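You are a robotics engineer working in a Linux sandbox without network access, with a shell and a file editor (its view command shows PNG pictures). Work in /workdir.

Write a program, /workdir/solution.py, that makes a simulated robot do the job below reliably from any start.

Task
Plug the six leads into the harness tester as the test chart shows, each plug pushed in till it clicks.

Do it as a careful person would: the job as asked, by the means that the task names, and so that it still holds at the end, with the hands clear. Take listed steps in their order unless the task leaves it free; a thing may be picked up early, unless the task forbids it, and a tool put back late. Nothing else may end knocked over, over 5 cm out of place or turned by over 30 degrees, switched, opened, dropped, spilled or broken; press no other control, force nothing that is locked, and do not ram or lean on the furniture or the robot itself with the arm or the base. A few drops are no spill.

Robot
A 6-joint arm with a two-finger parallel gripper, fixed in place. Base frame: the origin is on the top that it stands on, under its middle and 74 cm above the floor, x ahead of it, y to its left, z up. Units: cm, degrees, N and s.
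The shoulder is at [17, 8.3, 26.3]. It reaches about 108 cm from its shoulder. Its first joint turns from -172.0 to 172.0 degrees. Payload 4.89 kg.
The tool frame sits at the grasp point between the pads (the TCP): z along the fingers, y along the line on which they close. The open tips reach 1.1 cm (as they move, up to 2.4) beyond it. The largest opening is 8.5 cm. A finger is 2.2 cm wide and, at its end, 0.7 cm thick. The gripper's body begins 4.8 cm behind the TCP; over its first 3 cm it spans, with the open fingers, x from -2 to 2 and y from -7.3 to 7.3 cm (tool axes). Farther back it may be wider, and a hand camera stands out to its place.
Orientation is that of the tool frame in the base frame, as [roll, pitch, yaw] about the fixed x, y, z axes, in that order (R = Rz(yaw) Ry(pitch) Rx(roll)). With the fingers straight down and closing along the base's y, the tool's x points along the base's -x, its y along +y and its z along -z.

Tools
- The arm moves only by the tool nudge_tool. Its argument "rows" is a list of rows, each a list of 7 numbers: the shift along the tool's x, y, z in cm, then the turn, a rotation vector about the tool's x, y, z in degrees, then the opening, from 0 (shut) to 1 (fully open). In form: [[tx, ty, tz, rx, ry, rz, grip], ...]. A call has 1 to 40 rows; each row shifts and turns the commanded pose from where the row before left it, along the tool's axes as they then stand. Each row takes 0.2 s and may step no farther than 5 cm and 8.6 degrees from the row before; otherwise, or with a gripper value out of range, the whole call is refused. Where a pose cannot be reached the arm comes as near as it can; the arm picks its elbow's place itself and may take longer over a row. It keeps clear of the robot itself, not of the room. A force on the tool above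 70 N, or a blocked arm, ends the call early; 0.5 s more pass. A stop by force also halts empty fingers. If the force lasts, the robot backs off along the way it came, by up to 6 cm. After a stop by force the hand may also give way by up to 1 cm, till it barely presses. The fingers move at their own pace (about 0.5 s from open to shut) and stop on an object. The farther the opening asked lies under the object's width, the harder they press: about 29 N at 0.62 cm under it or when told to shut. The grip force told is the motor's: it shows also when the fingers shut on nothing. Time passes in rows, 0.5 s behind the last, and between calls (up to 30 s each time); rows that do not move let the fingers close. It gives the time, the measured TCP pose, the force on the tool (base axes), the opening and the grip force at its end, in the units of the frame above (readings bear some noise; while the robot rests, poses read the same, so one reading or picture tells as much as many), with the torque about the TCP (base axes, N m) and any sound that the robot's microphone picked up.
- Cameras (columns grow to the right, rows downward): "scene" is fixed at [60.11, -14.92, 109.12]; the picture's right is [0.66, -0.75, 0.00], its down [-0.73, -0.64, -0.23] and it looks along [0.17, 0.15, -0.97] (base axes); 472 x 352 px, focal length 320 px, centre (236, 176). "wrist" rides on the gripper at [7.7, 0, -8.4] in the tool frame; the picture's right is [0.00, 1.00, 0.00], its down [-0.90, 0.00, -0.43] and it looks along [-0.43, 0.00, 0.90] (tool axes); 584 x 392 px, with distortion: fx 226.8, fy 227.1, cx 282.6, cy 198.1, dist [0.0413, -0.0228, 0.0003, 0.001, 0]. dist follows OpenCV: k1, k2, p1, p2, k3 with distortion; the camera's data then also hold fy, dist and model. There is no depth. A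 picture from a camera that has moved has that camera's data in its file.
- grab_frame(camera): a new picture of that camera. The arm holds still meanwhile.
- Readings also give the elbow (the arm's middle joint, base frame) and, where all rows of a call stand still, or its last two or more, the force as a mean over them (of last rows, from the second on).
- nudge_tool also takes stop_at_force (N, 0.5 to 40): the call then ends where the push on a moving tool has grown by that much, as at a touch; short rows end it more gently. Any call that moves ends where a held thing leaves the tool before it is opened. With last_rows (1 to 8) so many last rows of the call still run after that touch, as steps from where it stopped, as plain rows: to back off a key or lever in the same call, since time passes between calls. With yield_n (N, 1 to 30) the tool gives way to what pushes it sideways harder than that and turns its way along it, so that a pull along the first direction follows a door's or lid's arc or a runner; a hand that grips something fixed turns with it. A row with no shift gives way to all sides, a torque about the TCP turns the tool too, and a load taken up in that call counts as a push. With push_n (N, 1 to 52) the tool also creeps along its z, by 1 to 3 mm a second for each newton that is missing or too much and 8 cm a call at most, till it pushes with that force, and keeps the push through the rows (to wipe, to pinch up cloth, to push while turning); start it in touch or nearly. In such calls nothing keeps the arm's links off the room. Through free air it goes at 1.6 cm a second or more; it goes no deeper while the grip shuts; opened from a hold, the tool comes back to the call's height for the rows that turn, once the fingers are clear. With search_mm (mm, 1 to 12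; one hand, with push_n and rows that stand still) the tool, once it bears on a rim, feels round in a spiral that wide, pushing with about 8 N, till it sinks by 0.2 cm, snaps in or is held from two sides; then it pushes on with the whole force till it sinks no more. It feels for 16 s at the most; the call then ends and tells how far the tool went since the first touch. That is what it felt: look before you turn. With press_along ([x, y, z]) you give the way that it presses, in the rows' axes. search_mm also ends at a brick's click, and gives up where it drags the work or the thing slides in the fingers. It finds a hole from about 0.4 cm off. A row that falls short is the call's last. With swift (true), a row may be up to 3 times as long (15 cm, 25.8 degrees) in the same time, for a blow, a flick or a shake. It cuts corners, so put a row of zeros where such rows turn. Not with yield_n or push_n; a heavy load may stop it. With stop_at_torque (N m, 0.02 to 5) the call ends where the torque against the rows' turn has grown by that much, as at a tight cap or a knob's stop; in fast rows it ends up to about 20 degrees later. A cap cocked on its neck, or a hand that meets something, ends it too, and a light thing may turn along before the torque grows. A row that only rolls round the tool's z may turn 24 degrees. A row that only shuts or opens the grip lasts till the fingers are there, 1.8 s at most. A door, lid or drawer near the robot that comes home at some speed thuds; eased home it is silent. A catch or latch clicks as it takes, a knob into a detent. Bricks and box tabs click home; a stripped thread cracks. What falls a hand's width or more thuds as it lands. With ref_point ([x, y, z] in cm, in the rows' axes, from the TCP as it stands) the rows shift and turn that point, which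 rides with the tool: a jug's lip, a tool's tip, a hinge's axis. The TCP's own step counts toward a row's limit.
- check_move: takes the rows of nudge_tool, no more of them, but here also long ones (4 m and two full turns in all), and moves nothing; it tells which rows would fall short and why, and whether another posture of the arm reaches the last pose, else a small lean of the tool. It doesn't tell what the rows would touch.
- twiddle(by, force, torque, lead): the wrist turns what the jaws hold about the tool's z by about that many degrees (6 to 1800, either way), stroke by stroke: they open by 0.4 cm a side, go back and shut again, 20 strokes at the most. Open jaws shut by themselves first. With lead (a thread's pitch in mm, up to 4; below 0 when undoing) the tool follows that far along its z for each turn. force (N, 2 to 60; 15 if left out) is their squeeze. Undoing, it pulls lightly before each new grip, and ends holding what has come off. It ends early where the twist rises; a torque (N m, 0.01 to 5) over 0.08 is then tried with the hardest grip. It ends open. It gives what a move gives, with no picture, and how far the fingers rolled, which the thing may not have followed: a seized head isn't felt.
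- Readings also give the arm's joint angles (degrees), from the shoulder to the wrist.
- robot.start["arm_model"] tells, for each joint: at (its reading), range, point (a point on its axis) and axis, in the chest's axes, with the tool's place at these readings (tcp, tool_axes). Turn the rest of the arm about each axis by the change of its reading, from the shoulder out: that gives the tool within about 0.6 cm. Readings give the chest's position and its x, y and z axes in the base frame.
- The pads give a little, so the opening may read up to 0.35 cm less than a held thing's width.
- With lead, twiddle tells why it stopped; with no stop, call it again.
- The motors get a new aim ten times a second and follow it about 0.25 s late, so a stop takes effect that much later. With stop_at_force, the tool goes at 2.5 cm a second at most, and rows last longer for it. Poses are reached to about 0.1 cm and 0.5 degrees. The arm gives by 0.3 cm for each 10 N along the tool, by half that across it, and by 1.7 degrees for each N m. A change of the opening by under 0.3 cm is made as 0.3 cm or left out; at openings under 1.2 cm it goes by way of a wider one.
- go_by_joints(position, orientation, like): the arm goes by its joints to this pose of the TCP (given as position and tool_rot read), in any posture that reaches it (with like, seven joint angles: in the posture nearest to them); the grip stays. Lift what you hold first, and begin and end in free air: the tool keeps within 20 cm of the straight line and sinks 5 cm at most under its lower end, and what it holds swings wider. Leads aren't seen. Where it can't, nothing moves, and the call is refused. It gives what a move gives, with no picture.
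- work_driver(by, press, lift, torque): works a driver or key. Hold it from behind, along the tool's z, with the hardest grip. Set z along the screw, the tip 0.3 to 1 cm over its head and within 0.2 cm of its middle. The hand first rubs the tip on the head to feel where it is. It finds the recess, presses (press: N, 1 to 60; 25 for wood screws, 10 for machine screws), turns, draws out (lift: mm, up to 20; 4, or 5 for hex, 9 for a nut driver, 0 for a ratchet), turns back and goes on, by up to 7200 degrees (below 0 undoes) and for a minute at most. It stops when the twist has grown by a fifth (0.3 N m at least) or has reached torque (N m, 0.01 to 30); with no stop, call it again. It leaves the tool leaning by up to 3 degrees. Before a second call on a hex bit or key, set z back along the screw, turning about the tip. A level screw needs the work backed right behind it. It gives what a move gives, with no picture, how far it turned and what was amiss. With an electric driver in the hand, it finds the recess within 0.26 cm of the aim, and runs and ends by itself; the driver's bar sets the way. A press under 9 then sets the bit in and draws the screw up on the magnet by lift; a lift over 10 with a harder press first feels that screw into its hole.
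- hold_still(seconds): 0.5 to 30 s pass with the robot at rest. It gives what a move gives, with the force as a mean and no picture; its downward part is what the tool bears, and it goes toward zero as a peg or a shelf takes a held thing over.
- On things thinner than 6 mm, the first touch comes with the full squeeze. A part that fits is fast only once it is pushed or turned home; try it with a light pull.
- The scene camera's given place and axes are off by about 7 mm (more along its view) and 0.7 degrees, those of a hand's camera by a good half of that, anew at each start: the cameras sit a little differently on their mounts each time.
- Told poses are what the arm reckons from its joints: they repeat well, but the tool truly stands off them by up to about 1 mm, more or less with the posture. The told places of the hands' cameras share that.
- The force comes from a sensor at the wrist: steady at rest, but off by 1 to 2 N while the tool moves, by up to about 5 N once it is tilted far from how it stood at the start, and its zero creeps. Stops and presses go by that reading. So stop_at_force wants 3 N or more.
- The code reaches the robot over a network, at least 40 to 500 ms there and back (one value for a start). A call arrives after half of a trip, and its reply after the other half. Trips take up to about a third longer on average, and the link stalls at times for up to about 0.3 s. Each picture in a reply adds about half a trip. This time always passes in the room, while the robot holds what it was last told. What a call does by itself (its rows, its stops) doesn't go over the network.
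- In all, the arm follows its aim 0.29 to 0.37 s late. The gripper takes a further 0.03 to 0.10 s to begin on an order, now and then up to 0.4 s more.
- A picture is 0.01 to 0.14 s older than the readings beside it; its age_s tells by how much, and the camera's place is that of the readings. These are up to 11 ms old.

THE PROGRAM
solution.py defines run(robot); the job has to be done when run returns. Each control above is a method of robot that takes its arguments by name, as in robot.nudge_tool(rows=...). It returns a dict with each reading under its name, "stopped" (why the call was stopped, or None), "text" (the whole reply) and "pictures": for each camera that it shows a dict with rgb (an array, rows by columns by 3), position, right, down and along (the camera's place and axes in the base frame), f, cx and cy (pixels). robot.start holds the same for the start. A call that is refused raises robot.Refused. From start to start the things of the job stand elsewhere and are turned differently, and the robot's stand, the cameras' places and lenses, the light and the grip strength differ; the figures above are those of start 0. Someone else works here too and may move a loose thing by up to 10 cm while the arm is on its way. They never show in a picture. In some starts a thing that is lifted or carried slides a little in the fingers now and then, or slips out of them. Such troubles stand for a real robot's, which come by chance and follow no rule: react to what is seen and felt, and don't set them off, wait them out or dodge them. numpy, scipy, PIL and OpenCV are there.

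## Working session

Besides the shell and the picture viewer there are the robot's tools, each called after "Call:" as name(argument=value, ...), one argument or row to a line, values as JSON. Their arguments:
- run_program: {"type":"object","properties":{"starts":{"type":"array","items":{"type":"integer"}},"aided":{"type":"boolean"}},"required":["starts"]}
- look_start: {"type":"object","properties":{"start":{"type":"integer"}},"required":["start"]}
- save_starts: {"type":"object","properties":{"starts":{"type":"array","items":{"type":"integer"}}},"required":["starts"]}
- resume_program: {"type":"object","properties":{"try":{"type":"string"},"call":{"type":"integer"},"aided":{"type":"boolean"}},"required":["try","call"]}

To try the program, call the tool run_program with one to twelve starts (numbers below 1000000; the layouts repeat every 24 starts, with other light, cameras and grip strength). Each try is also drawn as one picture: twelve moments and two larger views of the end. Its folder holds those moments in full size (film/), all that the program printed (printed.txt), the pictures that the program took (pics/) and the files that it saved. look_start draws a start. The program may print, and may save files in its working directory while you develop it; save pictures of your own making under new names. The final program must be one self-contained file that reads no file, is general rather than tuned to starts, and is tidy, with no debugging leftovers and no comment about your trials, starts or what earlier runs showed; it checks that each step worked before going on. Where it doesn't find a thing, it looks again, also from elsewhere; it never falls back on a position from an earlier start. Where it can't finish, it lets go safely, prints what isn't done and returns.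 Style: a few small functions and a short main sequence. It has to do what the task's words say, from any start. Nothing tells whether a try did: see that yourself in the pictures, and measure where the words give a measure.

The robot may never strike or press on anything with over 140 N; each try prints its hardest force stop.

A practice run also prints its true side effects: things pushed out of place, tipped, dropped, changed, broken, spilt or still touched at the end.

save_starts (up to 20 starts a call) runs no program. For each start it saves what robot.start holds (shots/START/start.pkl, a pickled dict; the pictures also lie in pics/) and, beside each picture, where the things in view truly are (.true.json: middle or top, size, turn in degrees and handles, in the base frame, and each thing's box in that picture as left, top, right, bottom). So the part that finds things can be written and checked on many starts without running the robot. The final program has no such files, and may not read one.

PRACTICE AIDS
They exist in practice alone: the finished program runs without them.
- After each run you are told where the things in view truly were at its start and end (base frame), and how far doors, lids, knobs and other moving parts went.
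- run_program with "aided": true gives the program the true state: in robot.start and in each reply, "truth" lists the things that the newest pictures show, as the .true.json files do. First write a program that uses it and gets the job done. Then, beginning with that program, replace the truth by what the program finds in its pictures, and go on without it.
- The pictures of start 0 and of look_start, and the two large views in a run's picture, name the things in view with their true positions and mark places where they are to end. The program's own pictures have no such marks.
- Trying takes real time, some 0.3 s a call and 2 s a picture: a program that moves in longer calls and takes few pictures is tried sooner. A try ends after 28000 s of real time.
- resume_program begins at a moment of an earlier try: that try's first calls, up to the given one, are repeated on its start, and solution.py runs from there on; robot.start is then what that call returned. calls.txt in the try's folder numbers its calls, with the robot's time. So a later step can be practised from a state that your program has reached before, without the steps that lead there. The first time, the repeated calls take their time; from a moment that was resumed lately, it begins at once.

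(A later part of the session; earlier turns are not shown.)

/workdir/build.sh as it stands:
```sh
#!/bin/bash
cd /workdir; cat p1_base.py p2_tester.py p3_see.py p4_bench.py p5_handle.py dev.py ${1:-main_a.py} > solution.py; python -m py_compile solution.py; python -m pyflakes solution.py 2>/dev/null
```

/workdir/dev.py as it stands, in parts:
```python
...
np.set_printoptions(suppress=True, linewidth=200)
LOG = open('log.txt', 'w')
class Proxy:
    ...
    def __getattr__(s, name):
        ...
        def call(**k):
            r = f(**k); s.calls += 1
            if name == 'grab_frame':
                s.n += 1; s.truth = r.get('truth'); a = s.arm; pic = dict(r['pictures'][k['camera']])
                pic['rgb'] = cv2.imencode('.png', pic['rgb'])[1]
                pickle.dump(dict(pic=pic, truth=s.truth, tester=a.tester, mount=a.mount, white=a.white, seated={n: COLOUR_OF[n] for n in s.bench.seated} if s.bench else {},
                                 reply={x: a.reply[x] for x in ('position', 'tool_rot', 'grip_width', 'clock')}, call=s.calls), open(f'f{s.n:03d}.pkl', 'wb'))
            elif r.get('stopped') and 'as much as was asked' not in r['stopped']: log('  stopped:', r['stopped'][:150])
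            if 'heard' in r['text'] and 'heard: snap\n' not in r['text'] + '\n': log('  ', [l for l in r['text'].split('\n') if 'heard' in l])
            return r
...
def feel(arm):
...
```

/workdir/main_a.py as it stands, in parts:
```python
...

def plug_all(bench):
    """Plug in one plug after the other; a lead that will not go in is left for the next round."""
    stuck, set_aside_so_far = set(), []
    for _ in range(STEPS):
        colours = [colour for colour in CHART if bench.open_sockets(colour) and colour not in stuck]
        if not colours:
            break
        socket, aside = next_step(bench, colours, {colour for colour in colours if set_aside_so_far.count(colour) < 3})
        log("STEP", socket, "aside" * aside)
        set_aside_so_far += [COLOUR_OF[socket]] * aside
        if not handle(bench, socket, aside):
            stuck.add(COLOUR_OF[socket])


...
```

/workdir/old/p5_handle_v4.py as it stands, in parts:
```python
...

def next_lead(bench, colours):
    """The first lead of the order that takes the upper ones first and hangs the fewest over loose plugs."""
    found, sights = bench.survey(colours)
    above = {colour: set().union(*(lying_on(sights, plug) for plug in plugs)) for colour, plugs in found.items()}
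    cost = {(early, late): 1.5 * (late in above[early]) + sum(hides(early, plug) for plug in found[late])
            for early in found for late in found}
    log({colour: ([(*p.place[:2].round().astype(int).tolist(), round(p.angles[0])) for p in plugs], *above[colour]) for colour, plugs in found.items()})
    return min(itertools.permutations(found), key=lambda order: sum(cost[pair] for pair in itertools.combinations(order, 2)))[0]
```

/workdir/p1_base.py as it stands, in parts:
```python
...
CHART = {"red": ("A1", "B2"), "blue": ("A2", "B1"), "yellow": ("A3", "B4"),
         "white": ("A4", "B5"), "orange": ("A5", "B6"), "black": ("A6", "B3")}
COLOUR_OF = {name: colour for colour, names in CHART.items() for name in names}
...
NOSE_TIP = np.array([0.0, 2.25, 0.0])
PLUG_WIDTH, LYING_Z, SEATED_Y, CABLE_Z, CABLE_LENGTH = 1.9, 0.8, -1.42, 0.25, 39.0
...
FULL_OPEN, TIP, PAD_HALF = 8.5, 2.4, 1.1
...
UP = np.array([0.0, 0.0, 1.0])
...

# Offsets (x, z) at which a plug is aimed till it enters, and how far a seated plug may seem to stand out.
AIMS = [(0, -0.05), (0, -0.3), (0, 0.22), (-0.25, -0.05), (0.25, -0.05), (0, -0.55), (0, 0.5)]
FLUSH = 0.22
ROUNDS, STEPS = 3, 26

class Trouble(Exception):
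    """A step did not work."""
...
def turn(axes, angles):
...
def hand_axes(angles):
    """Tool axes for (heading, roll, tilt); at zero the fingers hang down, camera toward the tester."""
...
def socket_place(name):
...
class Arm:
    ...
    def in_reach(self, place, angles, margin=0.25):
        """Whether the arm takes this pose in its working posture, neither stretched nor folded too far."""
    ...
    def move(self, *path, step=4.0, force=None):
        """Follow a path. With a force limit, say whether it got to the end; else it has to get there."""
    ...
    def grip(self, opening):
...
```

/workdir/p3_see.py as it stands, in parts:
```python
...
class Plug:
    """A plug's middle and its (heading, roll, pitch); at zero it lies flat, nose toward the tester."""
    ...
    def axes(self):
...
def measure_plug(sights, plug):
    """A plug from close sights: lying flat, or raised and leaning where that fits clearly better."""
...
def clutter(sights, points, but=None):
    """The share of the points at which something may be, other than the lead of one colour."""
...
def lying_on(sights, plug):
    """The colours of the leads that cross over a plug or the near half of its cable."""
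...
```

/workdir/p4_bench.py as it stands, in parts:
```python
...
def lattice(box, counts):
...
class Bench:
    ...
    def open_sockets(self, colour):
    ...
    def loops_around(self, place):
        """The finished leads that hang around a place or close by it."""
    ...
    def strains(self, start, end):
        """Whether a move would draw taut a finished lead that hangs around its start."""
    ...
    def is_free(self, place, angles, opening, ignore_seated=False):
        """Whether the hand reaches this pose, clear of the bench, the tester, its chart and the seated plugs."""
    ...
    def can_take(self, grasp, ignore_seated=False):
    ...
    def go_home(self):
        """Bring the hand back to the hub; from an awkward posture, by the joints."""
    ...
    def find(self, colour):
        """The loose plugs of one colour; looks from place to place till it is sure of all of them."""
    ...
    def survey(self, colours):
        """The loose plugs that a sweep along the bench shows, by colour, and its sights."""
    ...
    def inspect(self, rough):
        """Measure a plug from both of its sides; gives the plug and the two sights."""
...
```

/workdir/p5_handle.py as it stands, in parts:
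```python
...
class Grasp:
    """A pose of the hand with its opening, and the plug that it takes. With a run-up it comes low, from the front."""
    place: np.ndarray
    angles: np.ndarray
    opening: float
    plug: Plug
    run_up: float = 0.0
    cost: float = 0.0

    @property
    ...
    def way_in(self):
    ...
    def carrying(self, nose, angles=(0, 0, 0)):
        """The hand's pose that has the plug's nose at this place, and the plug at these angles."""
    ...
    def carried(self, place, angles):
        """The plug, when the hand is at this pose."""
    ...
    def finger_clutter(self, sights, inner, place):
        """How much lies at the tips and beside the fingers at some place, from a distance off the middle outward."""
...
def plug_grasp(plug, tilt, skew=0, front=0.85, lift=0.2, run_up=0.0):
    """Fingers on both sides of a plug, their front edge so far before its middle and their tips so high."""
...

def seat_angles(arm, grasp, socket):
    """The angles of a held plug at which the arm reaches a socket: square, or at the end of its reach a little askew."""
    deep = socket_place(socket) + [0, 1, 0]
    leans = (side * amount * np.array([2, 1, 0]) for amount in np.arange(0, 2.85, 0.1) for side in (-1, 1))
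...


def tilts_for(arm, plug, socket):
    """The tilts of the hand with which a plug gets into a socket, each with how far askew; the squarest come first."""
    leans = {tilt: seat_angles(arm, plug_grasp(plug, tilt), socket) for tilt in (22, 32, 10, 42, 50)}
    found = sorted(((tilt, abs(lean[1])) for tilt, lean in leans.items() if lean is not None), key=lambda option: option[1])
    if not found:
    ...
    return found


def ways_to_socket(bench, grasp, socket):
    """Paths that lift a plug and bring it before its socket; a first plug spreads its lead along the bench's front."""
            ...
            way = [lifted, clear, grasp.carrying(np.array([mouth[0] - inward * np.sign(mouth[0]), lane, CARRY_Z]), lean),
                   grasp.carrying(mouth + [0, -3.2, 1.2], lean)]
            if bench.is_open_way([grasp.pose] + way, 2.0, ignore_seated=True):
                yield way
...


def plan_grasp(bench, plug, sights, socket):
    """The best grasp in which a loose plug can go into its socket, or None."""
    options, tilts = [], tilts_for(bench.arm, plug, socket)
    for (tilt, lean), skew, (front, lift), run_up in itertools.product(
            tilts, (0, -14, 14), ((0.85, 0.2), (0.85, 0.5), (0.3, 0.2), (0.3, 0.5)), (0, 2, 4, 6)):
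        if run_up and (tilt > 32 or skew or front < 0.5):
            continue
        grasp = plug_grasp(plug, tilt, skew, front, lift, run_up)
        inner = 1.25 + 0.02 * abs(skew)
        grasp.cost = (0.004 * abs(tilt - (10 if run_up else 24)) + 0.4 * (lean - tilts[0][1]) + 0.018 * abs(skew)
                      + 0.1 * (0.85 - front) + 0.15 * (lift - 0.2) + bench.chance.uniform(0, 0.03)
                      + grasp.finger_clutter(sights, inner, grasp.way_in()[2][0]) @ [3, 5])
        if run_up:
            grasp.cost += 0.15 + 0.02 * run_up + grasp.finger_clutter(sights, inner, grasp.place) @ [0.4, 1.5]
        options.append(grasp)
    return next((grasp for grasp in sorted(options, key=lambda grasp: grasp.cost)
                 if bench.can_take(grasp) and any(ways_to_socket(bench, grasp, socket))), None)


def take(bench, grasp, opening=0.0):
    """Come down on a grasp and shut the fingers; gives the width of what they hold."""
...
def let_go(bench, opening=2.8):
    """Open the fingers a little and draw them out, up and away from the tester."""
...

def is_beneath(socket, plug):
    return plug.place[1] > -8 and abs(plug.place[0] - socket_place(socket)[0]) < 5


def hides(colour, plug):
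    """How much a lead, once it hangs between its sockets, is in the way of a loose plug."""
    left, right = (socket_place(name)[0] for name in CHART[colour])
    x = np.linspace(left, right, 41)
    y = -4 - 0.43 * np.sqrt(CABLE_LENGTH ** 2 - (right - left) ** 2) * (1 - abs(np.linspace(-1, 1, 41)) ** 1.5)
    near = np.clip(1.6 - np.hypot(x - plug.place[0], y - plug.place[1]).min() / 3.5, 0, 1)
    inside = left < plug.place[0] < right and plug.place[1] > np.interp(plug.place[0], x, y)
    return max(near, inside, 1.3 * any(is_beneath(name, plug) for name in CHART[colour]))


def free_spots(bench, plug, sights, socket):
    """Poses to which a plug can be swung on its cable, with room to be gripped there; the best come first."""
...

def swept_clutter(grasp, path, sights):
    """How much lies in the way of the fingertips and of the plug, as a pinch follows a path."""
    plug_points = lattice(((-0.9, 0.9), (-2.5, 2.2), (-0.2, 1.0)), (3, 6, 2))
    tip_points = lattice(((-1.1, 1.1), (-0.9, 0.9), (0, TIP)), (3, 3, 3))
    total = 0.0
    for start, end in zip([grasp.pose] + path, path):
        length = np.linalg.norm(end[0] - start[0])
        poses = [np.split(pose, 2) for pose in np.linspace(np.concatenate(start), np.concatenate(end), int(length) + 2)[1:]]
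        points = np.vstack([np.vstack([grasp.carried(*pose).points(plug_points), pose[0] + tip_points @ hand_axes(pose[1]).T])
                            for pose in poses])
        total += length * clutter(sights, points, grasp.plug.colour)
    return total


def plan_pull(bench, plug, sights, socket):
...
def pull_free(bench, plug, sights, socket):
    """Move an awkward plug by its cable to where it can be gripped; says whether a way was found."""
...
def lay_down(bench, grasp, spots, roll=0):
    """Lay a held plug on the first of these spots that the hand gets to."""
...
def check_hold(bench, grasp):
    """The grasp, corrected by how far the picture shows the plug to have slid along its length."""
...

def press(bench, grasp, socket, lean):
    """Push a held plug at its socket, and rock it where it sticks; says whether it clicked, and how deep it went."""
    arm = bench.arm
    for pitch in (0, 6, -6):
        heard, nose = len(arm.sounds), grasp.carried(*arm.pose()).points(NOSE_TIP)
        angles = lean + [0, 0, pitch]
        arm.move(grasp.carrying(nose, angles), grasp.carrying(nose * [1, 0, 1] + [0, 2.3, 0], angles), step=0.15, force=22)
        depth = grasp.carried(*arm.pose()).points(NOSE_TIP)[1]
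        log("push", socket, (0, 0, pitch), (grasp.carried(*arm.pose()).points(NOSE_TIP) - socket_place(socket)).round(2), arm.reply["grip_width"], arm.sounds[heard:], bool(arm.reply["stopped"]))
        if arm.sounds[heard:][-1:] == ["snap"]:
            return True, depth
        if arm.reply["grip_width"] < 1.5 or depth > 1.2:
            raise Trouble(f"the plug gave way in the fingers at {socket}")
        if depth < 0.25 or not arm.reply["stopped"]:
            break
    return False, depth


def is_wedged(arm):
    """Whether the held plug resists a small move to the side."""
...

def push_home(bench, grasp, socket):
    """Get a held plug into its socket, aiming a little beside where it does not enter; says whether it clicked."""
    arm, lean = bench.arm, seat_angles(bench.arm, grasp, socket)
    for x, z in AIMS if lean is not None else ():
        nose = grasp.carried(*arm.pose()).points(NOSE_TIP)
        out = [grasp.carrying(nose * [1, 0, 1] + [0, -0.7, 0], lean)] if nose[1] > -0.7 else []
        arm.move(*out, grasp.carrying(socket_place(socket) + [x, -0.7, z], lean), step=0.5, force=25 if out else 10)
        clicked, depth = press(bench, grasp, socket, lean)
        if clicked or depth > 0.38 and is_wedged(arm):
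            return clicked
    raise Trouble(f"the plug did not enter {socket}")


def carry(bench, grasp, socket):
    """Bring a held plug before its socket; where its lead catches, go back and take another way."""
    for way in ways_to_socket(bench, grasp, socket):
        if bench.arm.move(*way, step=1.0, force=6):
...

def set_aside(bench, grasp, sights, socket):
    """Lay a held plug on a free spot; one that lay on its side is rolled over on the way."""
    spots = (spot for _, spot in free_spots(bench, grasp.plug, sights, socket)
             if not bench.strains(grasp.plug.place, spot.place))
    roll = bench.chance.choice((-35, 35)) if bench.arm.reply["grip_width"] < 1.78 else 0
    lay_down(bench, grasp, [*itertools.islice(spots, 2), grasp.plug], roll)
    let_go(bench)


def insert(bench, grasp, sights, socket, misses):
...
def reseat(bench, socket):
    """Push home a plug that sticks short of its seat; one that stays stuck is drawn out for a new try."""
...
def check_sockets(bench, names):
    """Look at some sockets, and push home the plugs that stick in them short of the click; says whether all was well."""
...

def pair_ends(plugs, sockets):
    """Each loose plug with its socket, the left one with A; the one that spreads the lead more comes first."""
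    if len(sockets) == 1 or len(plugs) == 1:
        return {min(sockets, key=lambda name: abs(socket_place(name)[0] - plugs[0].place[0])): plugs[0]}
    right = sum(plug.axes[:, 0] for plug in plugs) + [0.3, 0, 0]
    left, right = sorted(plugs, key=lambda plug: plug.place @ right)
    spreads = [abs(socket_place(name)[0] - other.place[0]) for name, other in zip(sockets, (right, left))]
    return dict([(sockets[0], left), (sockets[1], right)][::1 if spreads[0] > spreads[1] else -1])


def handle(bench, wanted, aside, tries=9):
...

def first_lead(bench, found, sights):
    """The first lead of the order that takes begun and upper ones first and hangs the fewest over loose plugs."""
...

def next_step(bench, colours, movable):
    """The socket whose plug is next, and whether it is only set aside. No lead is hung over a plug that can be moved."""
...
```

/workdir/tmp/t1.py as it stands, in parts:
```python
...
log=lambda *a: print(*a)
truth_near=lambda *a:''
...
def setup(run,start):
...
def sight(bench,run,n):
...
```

```bash
cd /workdir
python - <<'E'
import re
s=open('p5_handle.py').read()
def sub(a,b,n=1):
    global s
    assert s.count(a)>=1,a
    s=s.replace(a,b) if n==0 else s.replace(a,b,n)
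def cut(name):
    global s
    m=re.search(r'^def %s\(.*?(?=^def |^# ----|\Z)'%name,s,re.S|re.M); assert m,name
    s=s[:m.start()]+'@@'+name+'@@\n'+s[m.end():]
def put(name,text):
    global s
    cut(name); s=s.replace('@@'+name+'@@\n',text.strip('\n')+'\n\n\n' if text else '')
sub('With a run-up it comes low, from the front.','With a run-up it comes low, along the plug.')
put('seat_angles','''
def seat_angles(arm, grasp, socket, roll=0):
    """The angles of a held plug at which the arm reaches a socket: square, or at the end of its reach a little askew."""
    deep = socket_place(socket) + [0, 0.6, 0]
    leans = (np.array([side * askew, side * askew / 10 + roll, 0]) for askew in np.arange(0, 6.5, 0.1) for side in (-1, 1))
    return next((angles for angles in leans if arm.in_reach(*grasp.carrying(deep, angles), margin=0.15)), None)
''')
sub('for tilt in (22, 32, 10, 42, 50)}','for tilt in (22, 32, 10, 40, 47)}')
sub('abs(lean[1])) for tilt','abs(lean[0])) for tilt')
put('plan_grasp','''
def plan_grasp(bench, plug, sights, socket):
    """The best grasp in which a loose plug can go into its socket, or None. A run-up pushes aside what lies on it."""
    options, tilts = [], tilts_for(bench.arm, plug, socket)
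    for (tilt, askew), skew, (front, lift), run_up in itertools.product(
            tilts, (0, -14, 14), ((0.85, 0.2), (0.85, 0.5), (0.3, 0.2), (0.3, 0.5)), (0, -2.3, 2, 4, 6)):
        if run_up and (skew or front < 0.5):
            continue
        grasp = plug_grasp(plug, tilt, skew, front, lift, run_up)
        inner = 1.25 + 0.02 * abs(skew)
        grasp.cost = (0.004 * abs(tilt - tilts[0][0]) + 0.4 * (askew - tilts[0][1]) + 0.018 * abs(skew)
                      + 0.1 * (0.85 - front) + 0.15 * (lift - 0.2) + bench.chance.uniform(0, 0.03)
                      + grasp.finger_clutter(sights, inner, grasp.way_in()[2][0]) @ [3, 5])
        if run_up:
            grasp.cost += 0.15 + 0.03 * max(run_up, 0) + grasp.finger_clutter(sights, inner, grasp.place) @ [0.4, 1.5]
        options.append(grasp)
    return next((grasp for grasp in sorted(options, key=lambda grasp: grasp.cost)
                 if bench.can_take(grasp) and any(ways_to_socket(bench, grasp, socket))), None)
''')
put('hides','''
def hides(colour, plug):
    """How much a lead, once it hangs between its sockets, is in the way of a loose plug."""
    left, right = (socket_place(name)[0] for name in CHART[colour])
    x = np.linspace(left, right, 41)
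    y = -4 - 0.43 * np.sqrt(CABLE_LENGTH ** 2 - (right - left) ** 2) * (1 - abs(np.linspace(-1, 1, 41)) ** 1.5)
    near = np.clip(1.6 - np.hypot(x - plug.place[0], y - plug.place[1]).min() / 3.5, 0, 1)
    inside = left < plug.place[0] < right and plug.place[1] > np.interp(plug.place[0], x, y)
    beneath = plug.place[1] > -7 and min(abs(plug.place[0] - left), abs(plug.place[0] - right)) < 4.5
    return max(near, 0.5 * inside, 2 * beneath)
''')
put('is_beneath','')
put('swept_clutter','''
def swept_clutter(grasp, path, sights):
    """How much lies in the way of the fingertips and of the plug, as the shut hand follows a path."""
    plug_points = lattice(((-0.9, 0.9), (-2.5, 2.2), (-0.2, 1.0)), (3, 6, 2))
    tip_points = lattice(((-1.1, 1.1), (-0.55 * grasp.opening, 0.55 * grasp.opening), (0, TIP)), (3, 3, 3))
    total = 0.0
    for start, end in zip([grasp.pose] + path, path):
        length = np.linalg.norm(end[0] - start[0])
        poses = [np.split(pose, 2) for pose in np.linspace(np.concatenate(start), np.concatenate(end), int(length) + 2)[1:]]
        points = np.vstack([np.vstack([grasp.carried(*pose).points(plug_points), pose[0] + tip_points @ hand_axes(pose[1]).T])
                            for pose in poses])
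        total += length * clutter(sights, points, grasp.plug.colour)
    return total
''')
put('press','''
def press(bench, grasp, socket, lean):
    """Push a held plug at its socket, and rock it where it sticks; says whether it clicked, and how deep it went."""
    arm = bench.arm
    for pitch in (0, 6, -6):
        heard, nose = len(arm.sounds), grasp.carried(*arm.pose()).points(NOSE_TIP)
        angles = lean + [0, 0, pitch]
        arm.move(grasp.carrying(nose, angles), grasp.carrying(nose * [1, 0, 1] + [0, 2.3, 0], angles),
                 step=0.15, force=22 + abs(lean[0]))
        depth = grasp.carried(*arm.pose()).points(NOSE_TIP)[1]
        log("push", socket, (0, 0, pitch), (grasp.carried(*arm.pose()).points(NOSE_TIP) - socket_place(socket)).round(2), arm.reply["grip_width"], arm.sounds[heard:], bool(arm.reply["stopped"]), lean.round(1))
        if arm.sounds[heard:][-1:] == ["snap"]:
            return True, depth
        if arm.reply["grip_width"] < 1.5 or depth > 1.2:
            raise Trouble(f"the plug gave way in the fingers at {socket}")
        if depth < 0.25 or not arm.reply["stopped"] or abs(lean[0]) > 2:
            break
    return False, depth
''')
put('push_home','''
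def push_home(bench, grasp, socket):
    """Get a held plug into its socket, aiming a little otherwise where it does not enter; says whether it clicked."""
    arm = bench.arm
    for x, z, roll in AIMS:
        lean = seat_angles(arm, grasp, socket, roll)
        if lean is None:
            continue
        nose = grasp.carried(*arm.pose()).points(NOSE_TIP)
        out = [grasp.carrying(nose * [1, 0, 1] + [0, -0.7, 0], lean)] if nose[1] > -0.7 else []
        arm.move(*out, grasp.carrying(socket_place(socket) + [x, -0.7, z], lean), step=0.5, force=25 if out else 10)
        clicked, depth = press(bench, grasp, socket, lean)
        if clicked or depth > 0.3 and is_wedged(arm):
            return clicked
    raise Trouble(f"the plug did not enter {socket}")
''')
put('carry','''
def way_out(bench, grasp, sights):
    """The pose to which a held plug is slid, low over the bench, so that no other lead lies on it when it is lifted."""
    beside = lattice(((-1.35, 1.35), (-4.0, 2.6), (0.4, 2.8)), (2, 34, 3))
    options = []
    for across, along in itertools.product((0, -2.5, 2.5), (0, -2, 2, -3.5, 3.5, -5, 5)):
        pose = grasp.place + turn("z", grasp.plug.angles[0]) @ [across, along, 0.4], grasp.angles
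        plug = grasp.carried(*pose)
        is_clear = plug.points(NOSE_TIP)[1] < -1 and bench.is_free(*pose, 2.0) and not bench.strains(grasp.place, pose[0])
        if across == along == 0 or is_clear and along * grasp.run_up >= 0:
            options.append((7 * clutter(sights, plug.points(beside), plug.colour) + 0.5 * swept_clutter(grasp, [pose], sights)
                            + 0.03 * abs(along) + 0.06 * abs(across) + 0.3 * bool(grasp.run_up and not along), across, along, pose))
    log("out", [(round(float(o[0]), 2), *o[1:3]) for o in (options[0], min(options))])
    return min(options)[-1]


def carry(bench, grasp, sights, socket):
    """Bring a held plug before its socket, slowly among finished leads; where its lead catches, take another way."""
    out = way_out(bench, grasp, sights)
    grasp = replace(grasp, place=out[0], plug=grasp.carried(*out))
    step, force = (0.2, 4.5) if bench.loops_around(grasp.plug.place) else (0.5, 6)
    bench.arm.move(out, step=step, force=force)
    for way in ways_to_socket(bench, grasp, socket):
        if bench.arm.move(*way, step=step, force=force):
            return
        log("caught", feel(bench.arm))
        if bench.arm.reply["grip_width"] < 1.5:
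            raise Trouble(f"the {grasp.plug.colour} plug slipped from the fingers")
    raise Trouble(f"the {grasp.plug.colour} lead was caught on the way")
''')
put('pick_up','''
def pick_up(bench, grasp):
    """Take a plug; one that stands on an edge is gripped again with the hand rolled. Gives the grasp as it came out."""
    arm, level = bench.arm, grasp
    width = take(bench, grasp)
    log("grasp", grasp.angles.round(1), grasp.opening, "run-up", grasp.run_up, round(grasp.cost, 2), width)
    for roll in (14, -14, 28, -28) if 2.09 < width < 2.55 else ():
        plug = replace(level.plug, place=level.plug.place + abs(roll) / 50 * UP, angles=level.plug.angles + [0, roll, 0])
        place, angles = level.carrying(plug.points(NOSE_TIP), plug.angles)
        if abs(width - PLUG_WIDTH) > 0.1 and bench.is_free(place, angles, level.opening):
            grasp = replace(level, place=place, angles=angles, plug=plug)
            arm.grip(level.opening)
            arm.move(grasp.pose, force=6)
            width = arm.grip(0.0)
            log("regrip", roll, width)
    if not 1.45 < width < 2.5:
        raise Trouble(f"the {grasp.plug.colour} plug is not between the fingers")
    return check_hold(bench, grasp)
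''')
put('set_aside','''
def set_aside(bench, grasp, sights, socket):
    """Lay a held plug on a free spot; one that lay on its side is rolled on the way."""
    spots = (spot for _, spot in free_spots(bench, grasp.plug, sights, socket)
             if not bench.strains(grasp.plug.place, spot.place))
    roll = bench.chance.choice((-30, 30)) if bench.arm.reply["grip_width"] < 1.78 else 0
    lay_down(bench, grasp, [*itertools.islice(spots, 2), grasp.plug], roll)
    let_go(bench)
''')
put('insert','''
def insert(bench, grasp, sights, socket):
    """Take a plug, carry it to its socket and push it home. Where that fails, lay it on a free spot."""
    grasp = pick_up(bench, grasp)
    try:
        if not -0.12 < bench.arm.reply["grip_width"] - PLUG_WIDTH < 0.2:
            raise Trouble(f"the {grasp.plug.colour} plug lies on its side or edge")
        carry(bench, grasp, sights, socket)
        grasp = check_hold(bench, grasp)
        clicked = push_home(bench, grasp, socket)
    except Trouble as trouble:
        log("failed", trouble)
        set_aside(bench, grasp, sights, socket)
        raise
    let_go(bench)
    if clicked:
        bench.seated.add(socket)
    else:
        reseat(bench, socket)
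''')
put('pair_ends','''
def pair_ends(plugs, sockets):
    """Each loose plug with its socket, the left one with A; the one that spreads the lead more comes first."""
    if len(sockets) == 1 or len(plugs) == 1:
        return [(plugs[0], min(sockets, key=lambda name: abs(socket_place(name)[0] - plugs[0].place[0])))]
    right = sum(plug.axes[:, 0] for plug in plugs) + [0.3, 0, 0]
    left, right = sorted(plugs, key=lambda plug: plug.place @ right)
    spreads = [abs(socket_place(name)[0] - other.place[0]) for name, other in zip(sockets, (right, left))]
    return [(left, sockets[0]), (right, sockets[1])][::1 if spreads[0] > spreads[1] else -1]
''')
put('handle','''
def plug_in(bench, colour, tries=8):
    """Get one more plug of a lead into its socket, freeing it first where it is awkward; says whether it went."""
    open_before, pulls, misses = bench.open_sockets(colour), 0, 0
    for attempt in range(tries):
        try:
            ends = pair_ends(bench.find(colour), bench.open_sockets(colour))
            plug, socket = ends[attempt // 4 % len(ends)]
            plug, sights = bench.inspect(plug)
            grasp = plan_grasp(bench, plug, sights, socket)
            log("plug", colour, socket, plug.place.round(2), plug.angles.round(1), round(plug.match, 2), grasp and round(grasp.cost, 2), truth_near(bench, plug))
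            awkward = grasp is None or grasp.cost > 0.9 + 0.4 * pulls or misses > 2 * pulls + 1
            pulls += awkward
            if not (awkward and pull_free(bench, plug, sights, socket)) and grasp:
                insert(bench, grasp, sights, socket)
        except Trouble as trouble:
            log("TROUBLE", trouble)
            misses += 1
            let_go(bench)
            bench.go_home()
            check_sockets(bench, bench.open_sockets(colour))
        if "pop" in bench.arm.sounds:
            check_sockets(bench, COLOUR_OF)
            bench.arm.sounds.clear()
        if bench.seated.intersection(open_before):
            return True
    return False
''')
put('first_lead','''
def next_lead(bench, colours):
    """The first lead of the order that takes begun and upper ones first and hangs the fewest over loose plugs."""
    found, sights = bench.survey(colours)
    above = {colour: set().union(*(lying_on(sights, plug) for plug in plugs)) for colour, plugs in found.items()}
    cost = {(early, late): 1.2 * (late in above[early]) + sum(hides(early, plug) for plug in found[late])
            + 0.4 * (len(bench.open_sockets(late)) == 1) for early in found for late in found}
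    log({colour: ([(*p.place[:2].round().astype(int).tolist(), round(p.angles[0])) for p in plugs], *above[colour]) for colour, plugs in found.items()})
    return min(itertools.permutations(found), key=lambda order: sum(cost[pair] for pair in itertools.combinations(order, 2)))[0]
''')
put('next_step','')
open('p5_handle.py','w').write(s.rstrip('\n')+'\n')

s=open('main_a.py').read()
put('plug_all','''
def plug_all(bench):
    """Plug in one lead after the other; a lead that will not go in is left for the next round."""
    stuck = set()
    for _ in range(2 * len(CHART)):
        colours = [colour for colour in CHART if bench.open_sockets(colour) and colour not in stuck]
        if not colours:
            break
        colour = next_lead(bench, colours)
        log("LEAD", colour)
        if not all(plug_in(bench, colour) for _ in range(2) if bench.open_sockets(colour)):
            stuck.add(colour)
''')
open('main_a.py','w').write(s)
s=open('p1_base.py').read()
sub('''# Offsets (x, z) at which a plug is aimed till it enters,''','''# Offsets (x, z, roll) at which a plug is aimed till it enters,''')
sub('''AIMS = [(0, -0.05), (0, -0.3), (0, 0.22), (-0.25, -0.05), (0.25, -0.05), (0, -0.55), (0, 0.5)]''',
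'''AIMS = [(0, -0.05, 0), (0, -0.3, 0), (0, 0.22, 0), (0, -0.05, -4), (0, -0.05, 4), (-0.25, -0.05, 0), (0.25, -0.05, 0),
        (0, -0.55, 0), (0, 0.5, 0), (0, -0.05, -8), (0, -0.05, 8)]''')
sub('ROUNDS, STEPS = 3, 26','ROUNDS = 3')
open('p1_base.py','w').write(s)
s=open('dev.py').read()
sub("            r = f(**k); s.calls += 1\n","            r = f(**k); s.calls += 1\n            if r.get('clock', 0) > CAP: log('CAPPED', sorted(set(COLOUR_OF) - s.bench.seated)); raise RuntimeError('cap')\n")
sub("LOG = open","CAP = 1700\nLOG = open")
open('dev.py','w').write(s)
E
./build.sh; cat > tmp/t9.py <<'E'
exec(open('/workdir/tmp/t1.py').read())
import time
for run,st,fs,col,p,h,sock in (('017_start1',1,(32,33),'orange',(8.03,-10.2),-20,'B6'),('020_start5',5,(64,65),'white',(-13.4,-5.1),-8,'B5'),('017_start1',1,(32,33),'white',(-13,-13.3),0,'B5')):
    arm,b=setup(run,st); S=[sight(b,run,n) for n in fs]
    plug=measure_plug(S,Plug(col,np.array([*p,.8]),np.array([h,0,0.])))
    t=time.time(); g=plan_grasp(b,plug,S,sock); print(plug,time.time()-t, g and (g.angles,g.run_up,g.cost))
    t=time.time(); print(way_out(b,g,S),time.time()-t)
E
python tmp/t9.py
```

```text
Plug(colour='orange', place=array([  8.02557612, -10.20855113,   0.8       ]), angles=array([-20.24852605,   0.        ,   0.        ]), match=np.float64(0.8177441605575066)) 2.271324396133423 NoneTraceback (most recent call last):
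  File "/workdir/tmp/t9.py", line 7, in <module>
    t=time.time(); print(way_out(b,g,S),time.time()-t)
                         ~~~~~~~^^^^^^^
  File "<string>", line 1079, in way_out
AttributeError: 'NoneType' object has no attribute 'place'
```

```bash
cd /workdir && cat > tmp/t10.py <<'E'
exec(open('/workdir/tmp/t1.py').read())
arm,b=setup('017_start1',1)
plug=Plug('orange',np.array([8,-10.2,.8]),np.array([-20,0,0.]))
print(tilts_for(arm,plug,'B6'))
for tilt in (40,47):
    g=plug_grasp(plug,tilt); lean=seat_angles(arm,g,'B6'); m=socket_place('B6')
    print(tilt,b.can_take(g),lean,len(list(ways_to_socket(b,g,'B6'))))
    for p in ([23.5,-14,8],[20.5,-14,8],[20.5,-10,8],[20.5,-5,8],m+[0,-3.2,1.2],m+[0,-3.2,0],m+[0,-.7,0],m+[0,0,0],m+[0,.6,0]):
        print('  ',p,[mg for mg in (0,.05,.1,.15,.2,.25,.4,.8) if arm.in_reach(*g.carrying(np.array(p),lean),margin=mg)][-1:])
E
python tmp/t10.py
```

```text
[(47, np.float64(5.5)), (40, np.float64(5.800000000000001))]
40 True [-5.8  -0.58  0.  ] 0
   [23.5, -14, 8] []
   [20.5, -14, 8] [0.8]
   [20.5, -10, 8] [0.8]
   [20.5, -5, 8] [0.8]
   [24.5  -3.2   5.85] [0.1]
   [24.5  -3.2   4.65] [0.1]
   [24.5  -0.7   4.65] [0.15]
   [24.5   0.    4.65] [0.15]
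   [24.5   0.6   4.65] [0.15]
47 True [-5.5  -0.55  0.  ] 0
   [23.5, -14, 8] []
   [20.5, -14, 8] [0.8]
   [20.5, -10, 8] [0.8]
   [20.5, -5, 8] [0.8]
   [24.5  -3.2   5.85] [0]
   [24.5  -3.2   4.65] [0]
   [24.5  -0.7   4.65] [0.1]
   [24.5   0.    4.65] [0.15]
   [24.5   0.6   4.65] [0.15]
```

```bash
cd /workdir && python - <<'E'
s=open('p5_handle.py').read()
a='grasp.carrying(mouth + [0, -3.2, 1.2], lean)]'
assert a in s
s=s.replace(a,'grasp.carrying(mouth + [0.12 * lean[0], -3.2, 1.2], lean)]')
open('p5_handle.py','w').write(s)
E
./build.sh; python tmp/t9.py
```

```text
Plug(colour='orange', place=array([  8.02557612, -10.20855113,   0.8       ]), angles=array([-20.24852605,   0.        ,   0.        ]), match=np.float64(0.8177441605575066)) 0.4316718578338623 (array([-20.24852605,   0.        ,  47.        ]), 0, np.float64(0.35202359419211715))
out [(0.09, 0, 0), (0.09, 0, 0)]
(array([  7.4526376 , -11.76169197,   3.04128514]), array([-20.24852605,   0.        ,  47.        ])) 0.05681586265563965
Plug(colour='white', place=array([-13.56858672,  -5.06011531,   0.8       ]), angles=array([-7.3956445,  0.       ,  0.       ]), match=np.float64(0.8728993888557277)) 0.2596573829650879 (array([-7.3956445,  0.       , 22.       ]), -2.3, np.float64(0.60603714524194))
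out [(0.34, 0, 0), (0.26, 0, -2)]
(array([-13.96362365,  -8.10354256,   3.2373085 ]), array([-7.3956445,  0.       , 22.       ])) 0.04564952850341797
Plug(colour='white', place=array([-12.2790387 , -13.21539906,   1.67182441]), angles=array([ 0.33025464, 24.82564845, -2.26908158]), match=np.float64(0.3454095985472676)) 0.22307372093200684 (array([ 0.33025464, 24.82564845, 19.73091842]), 6, np.float64(0.9040373621706986))
out [(2.13, 0, 0), (1.15, 2.5, 5)]
(array([-8.92974302, -9.18348431,  3.9578264 ]), array([ 0.33025464, 24.82564845, 19.73091842])) 0.037113189697265625
```

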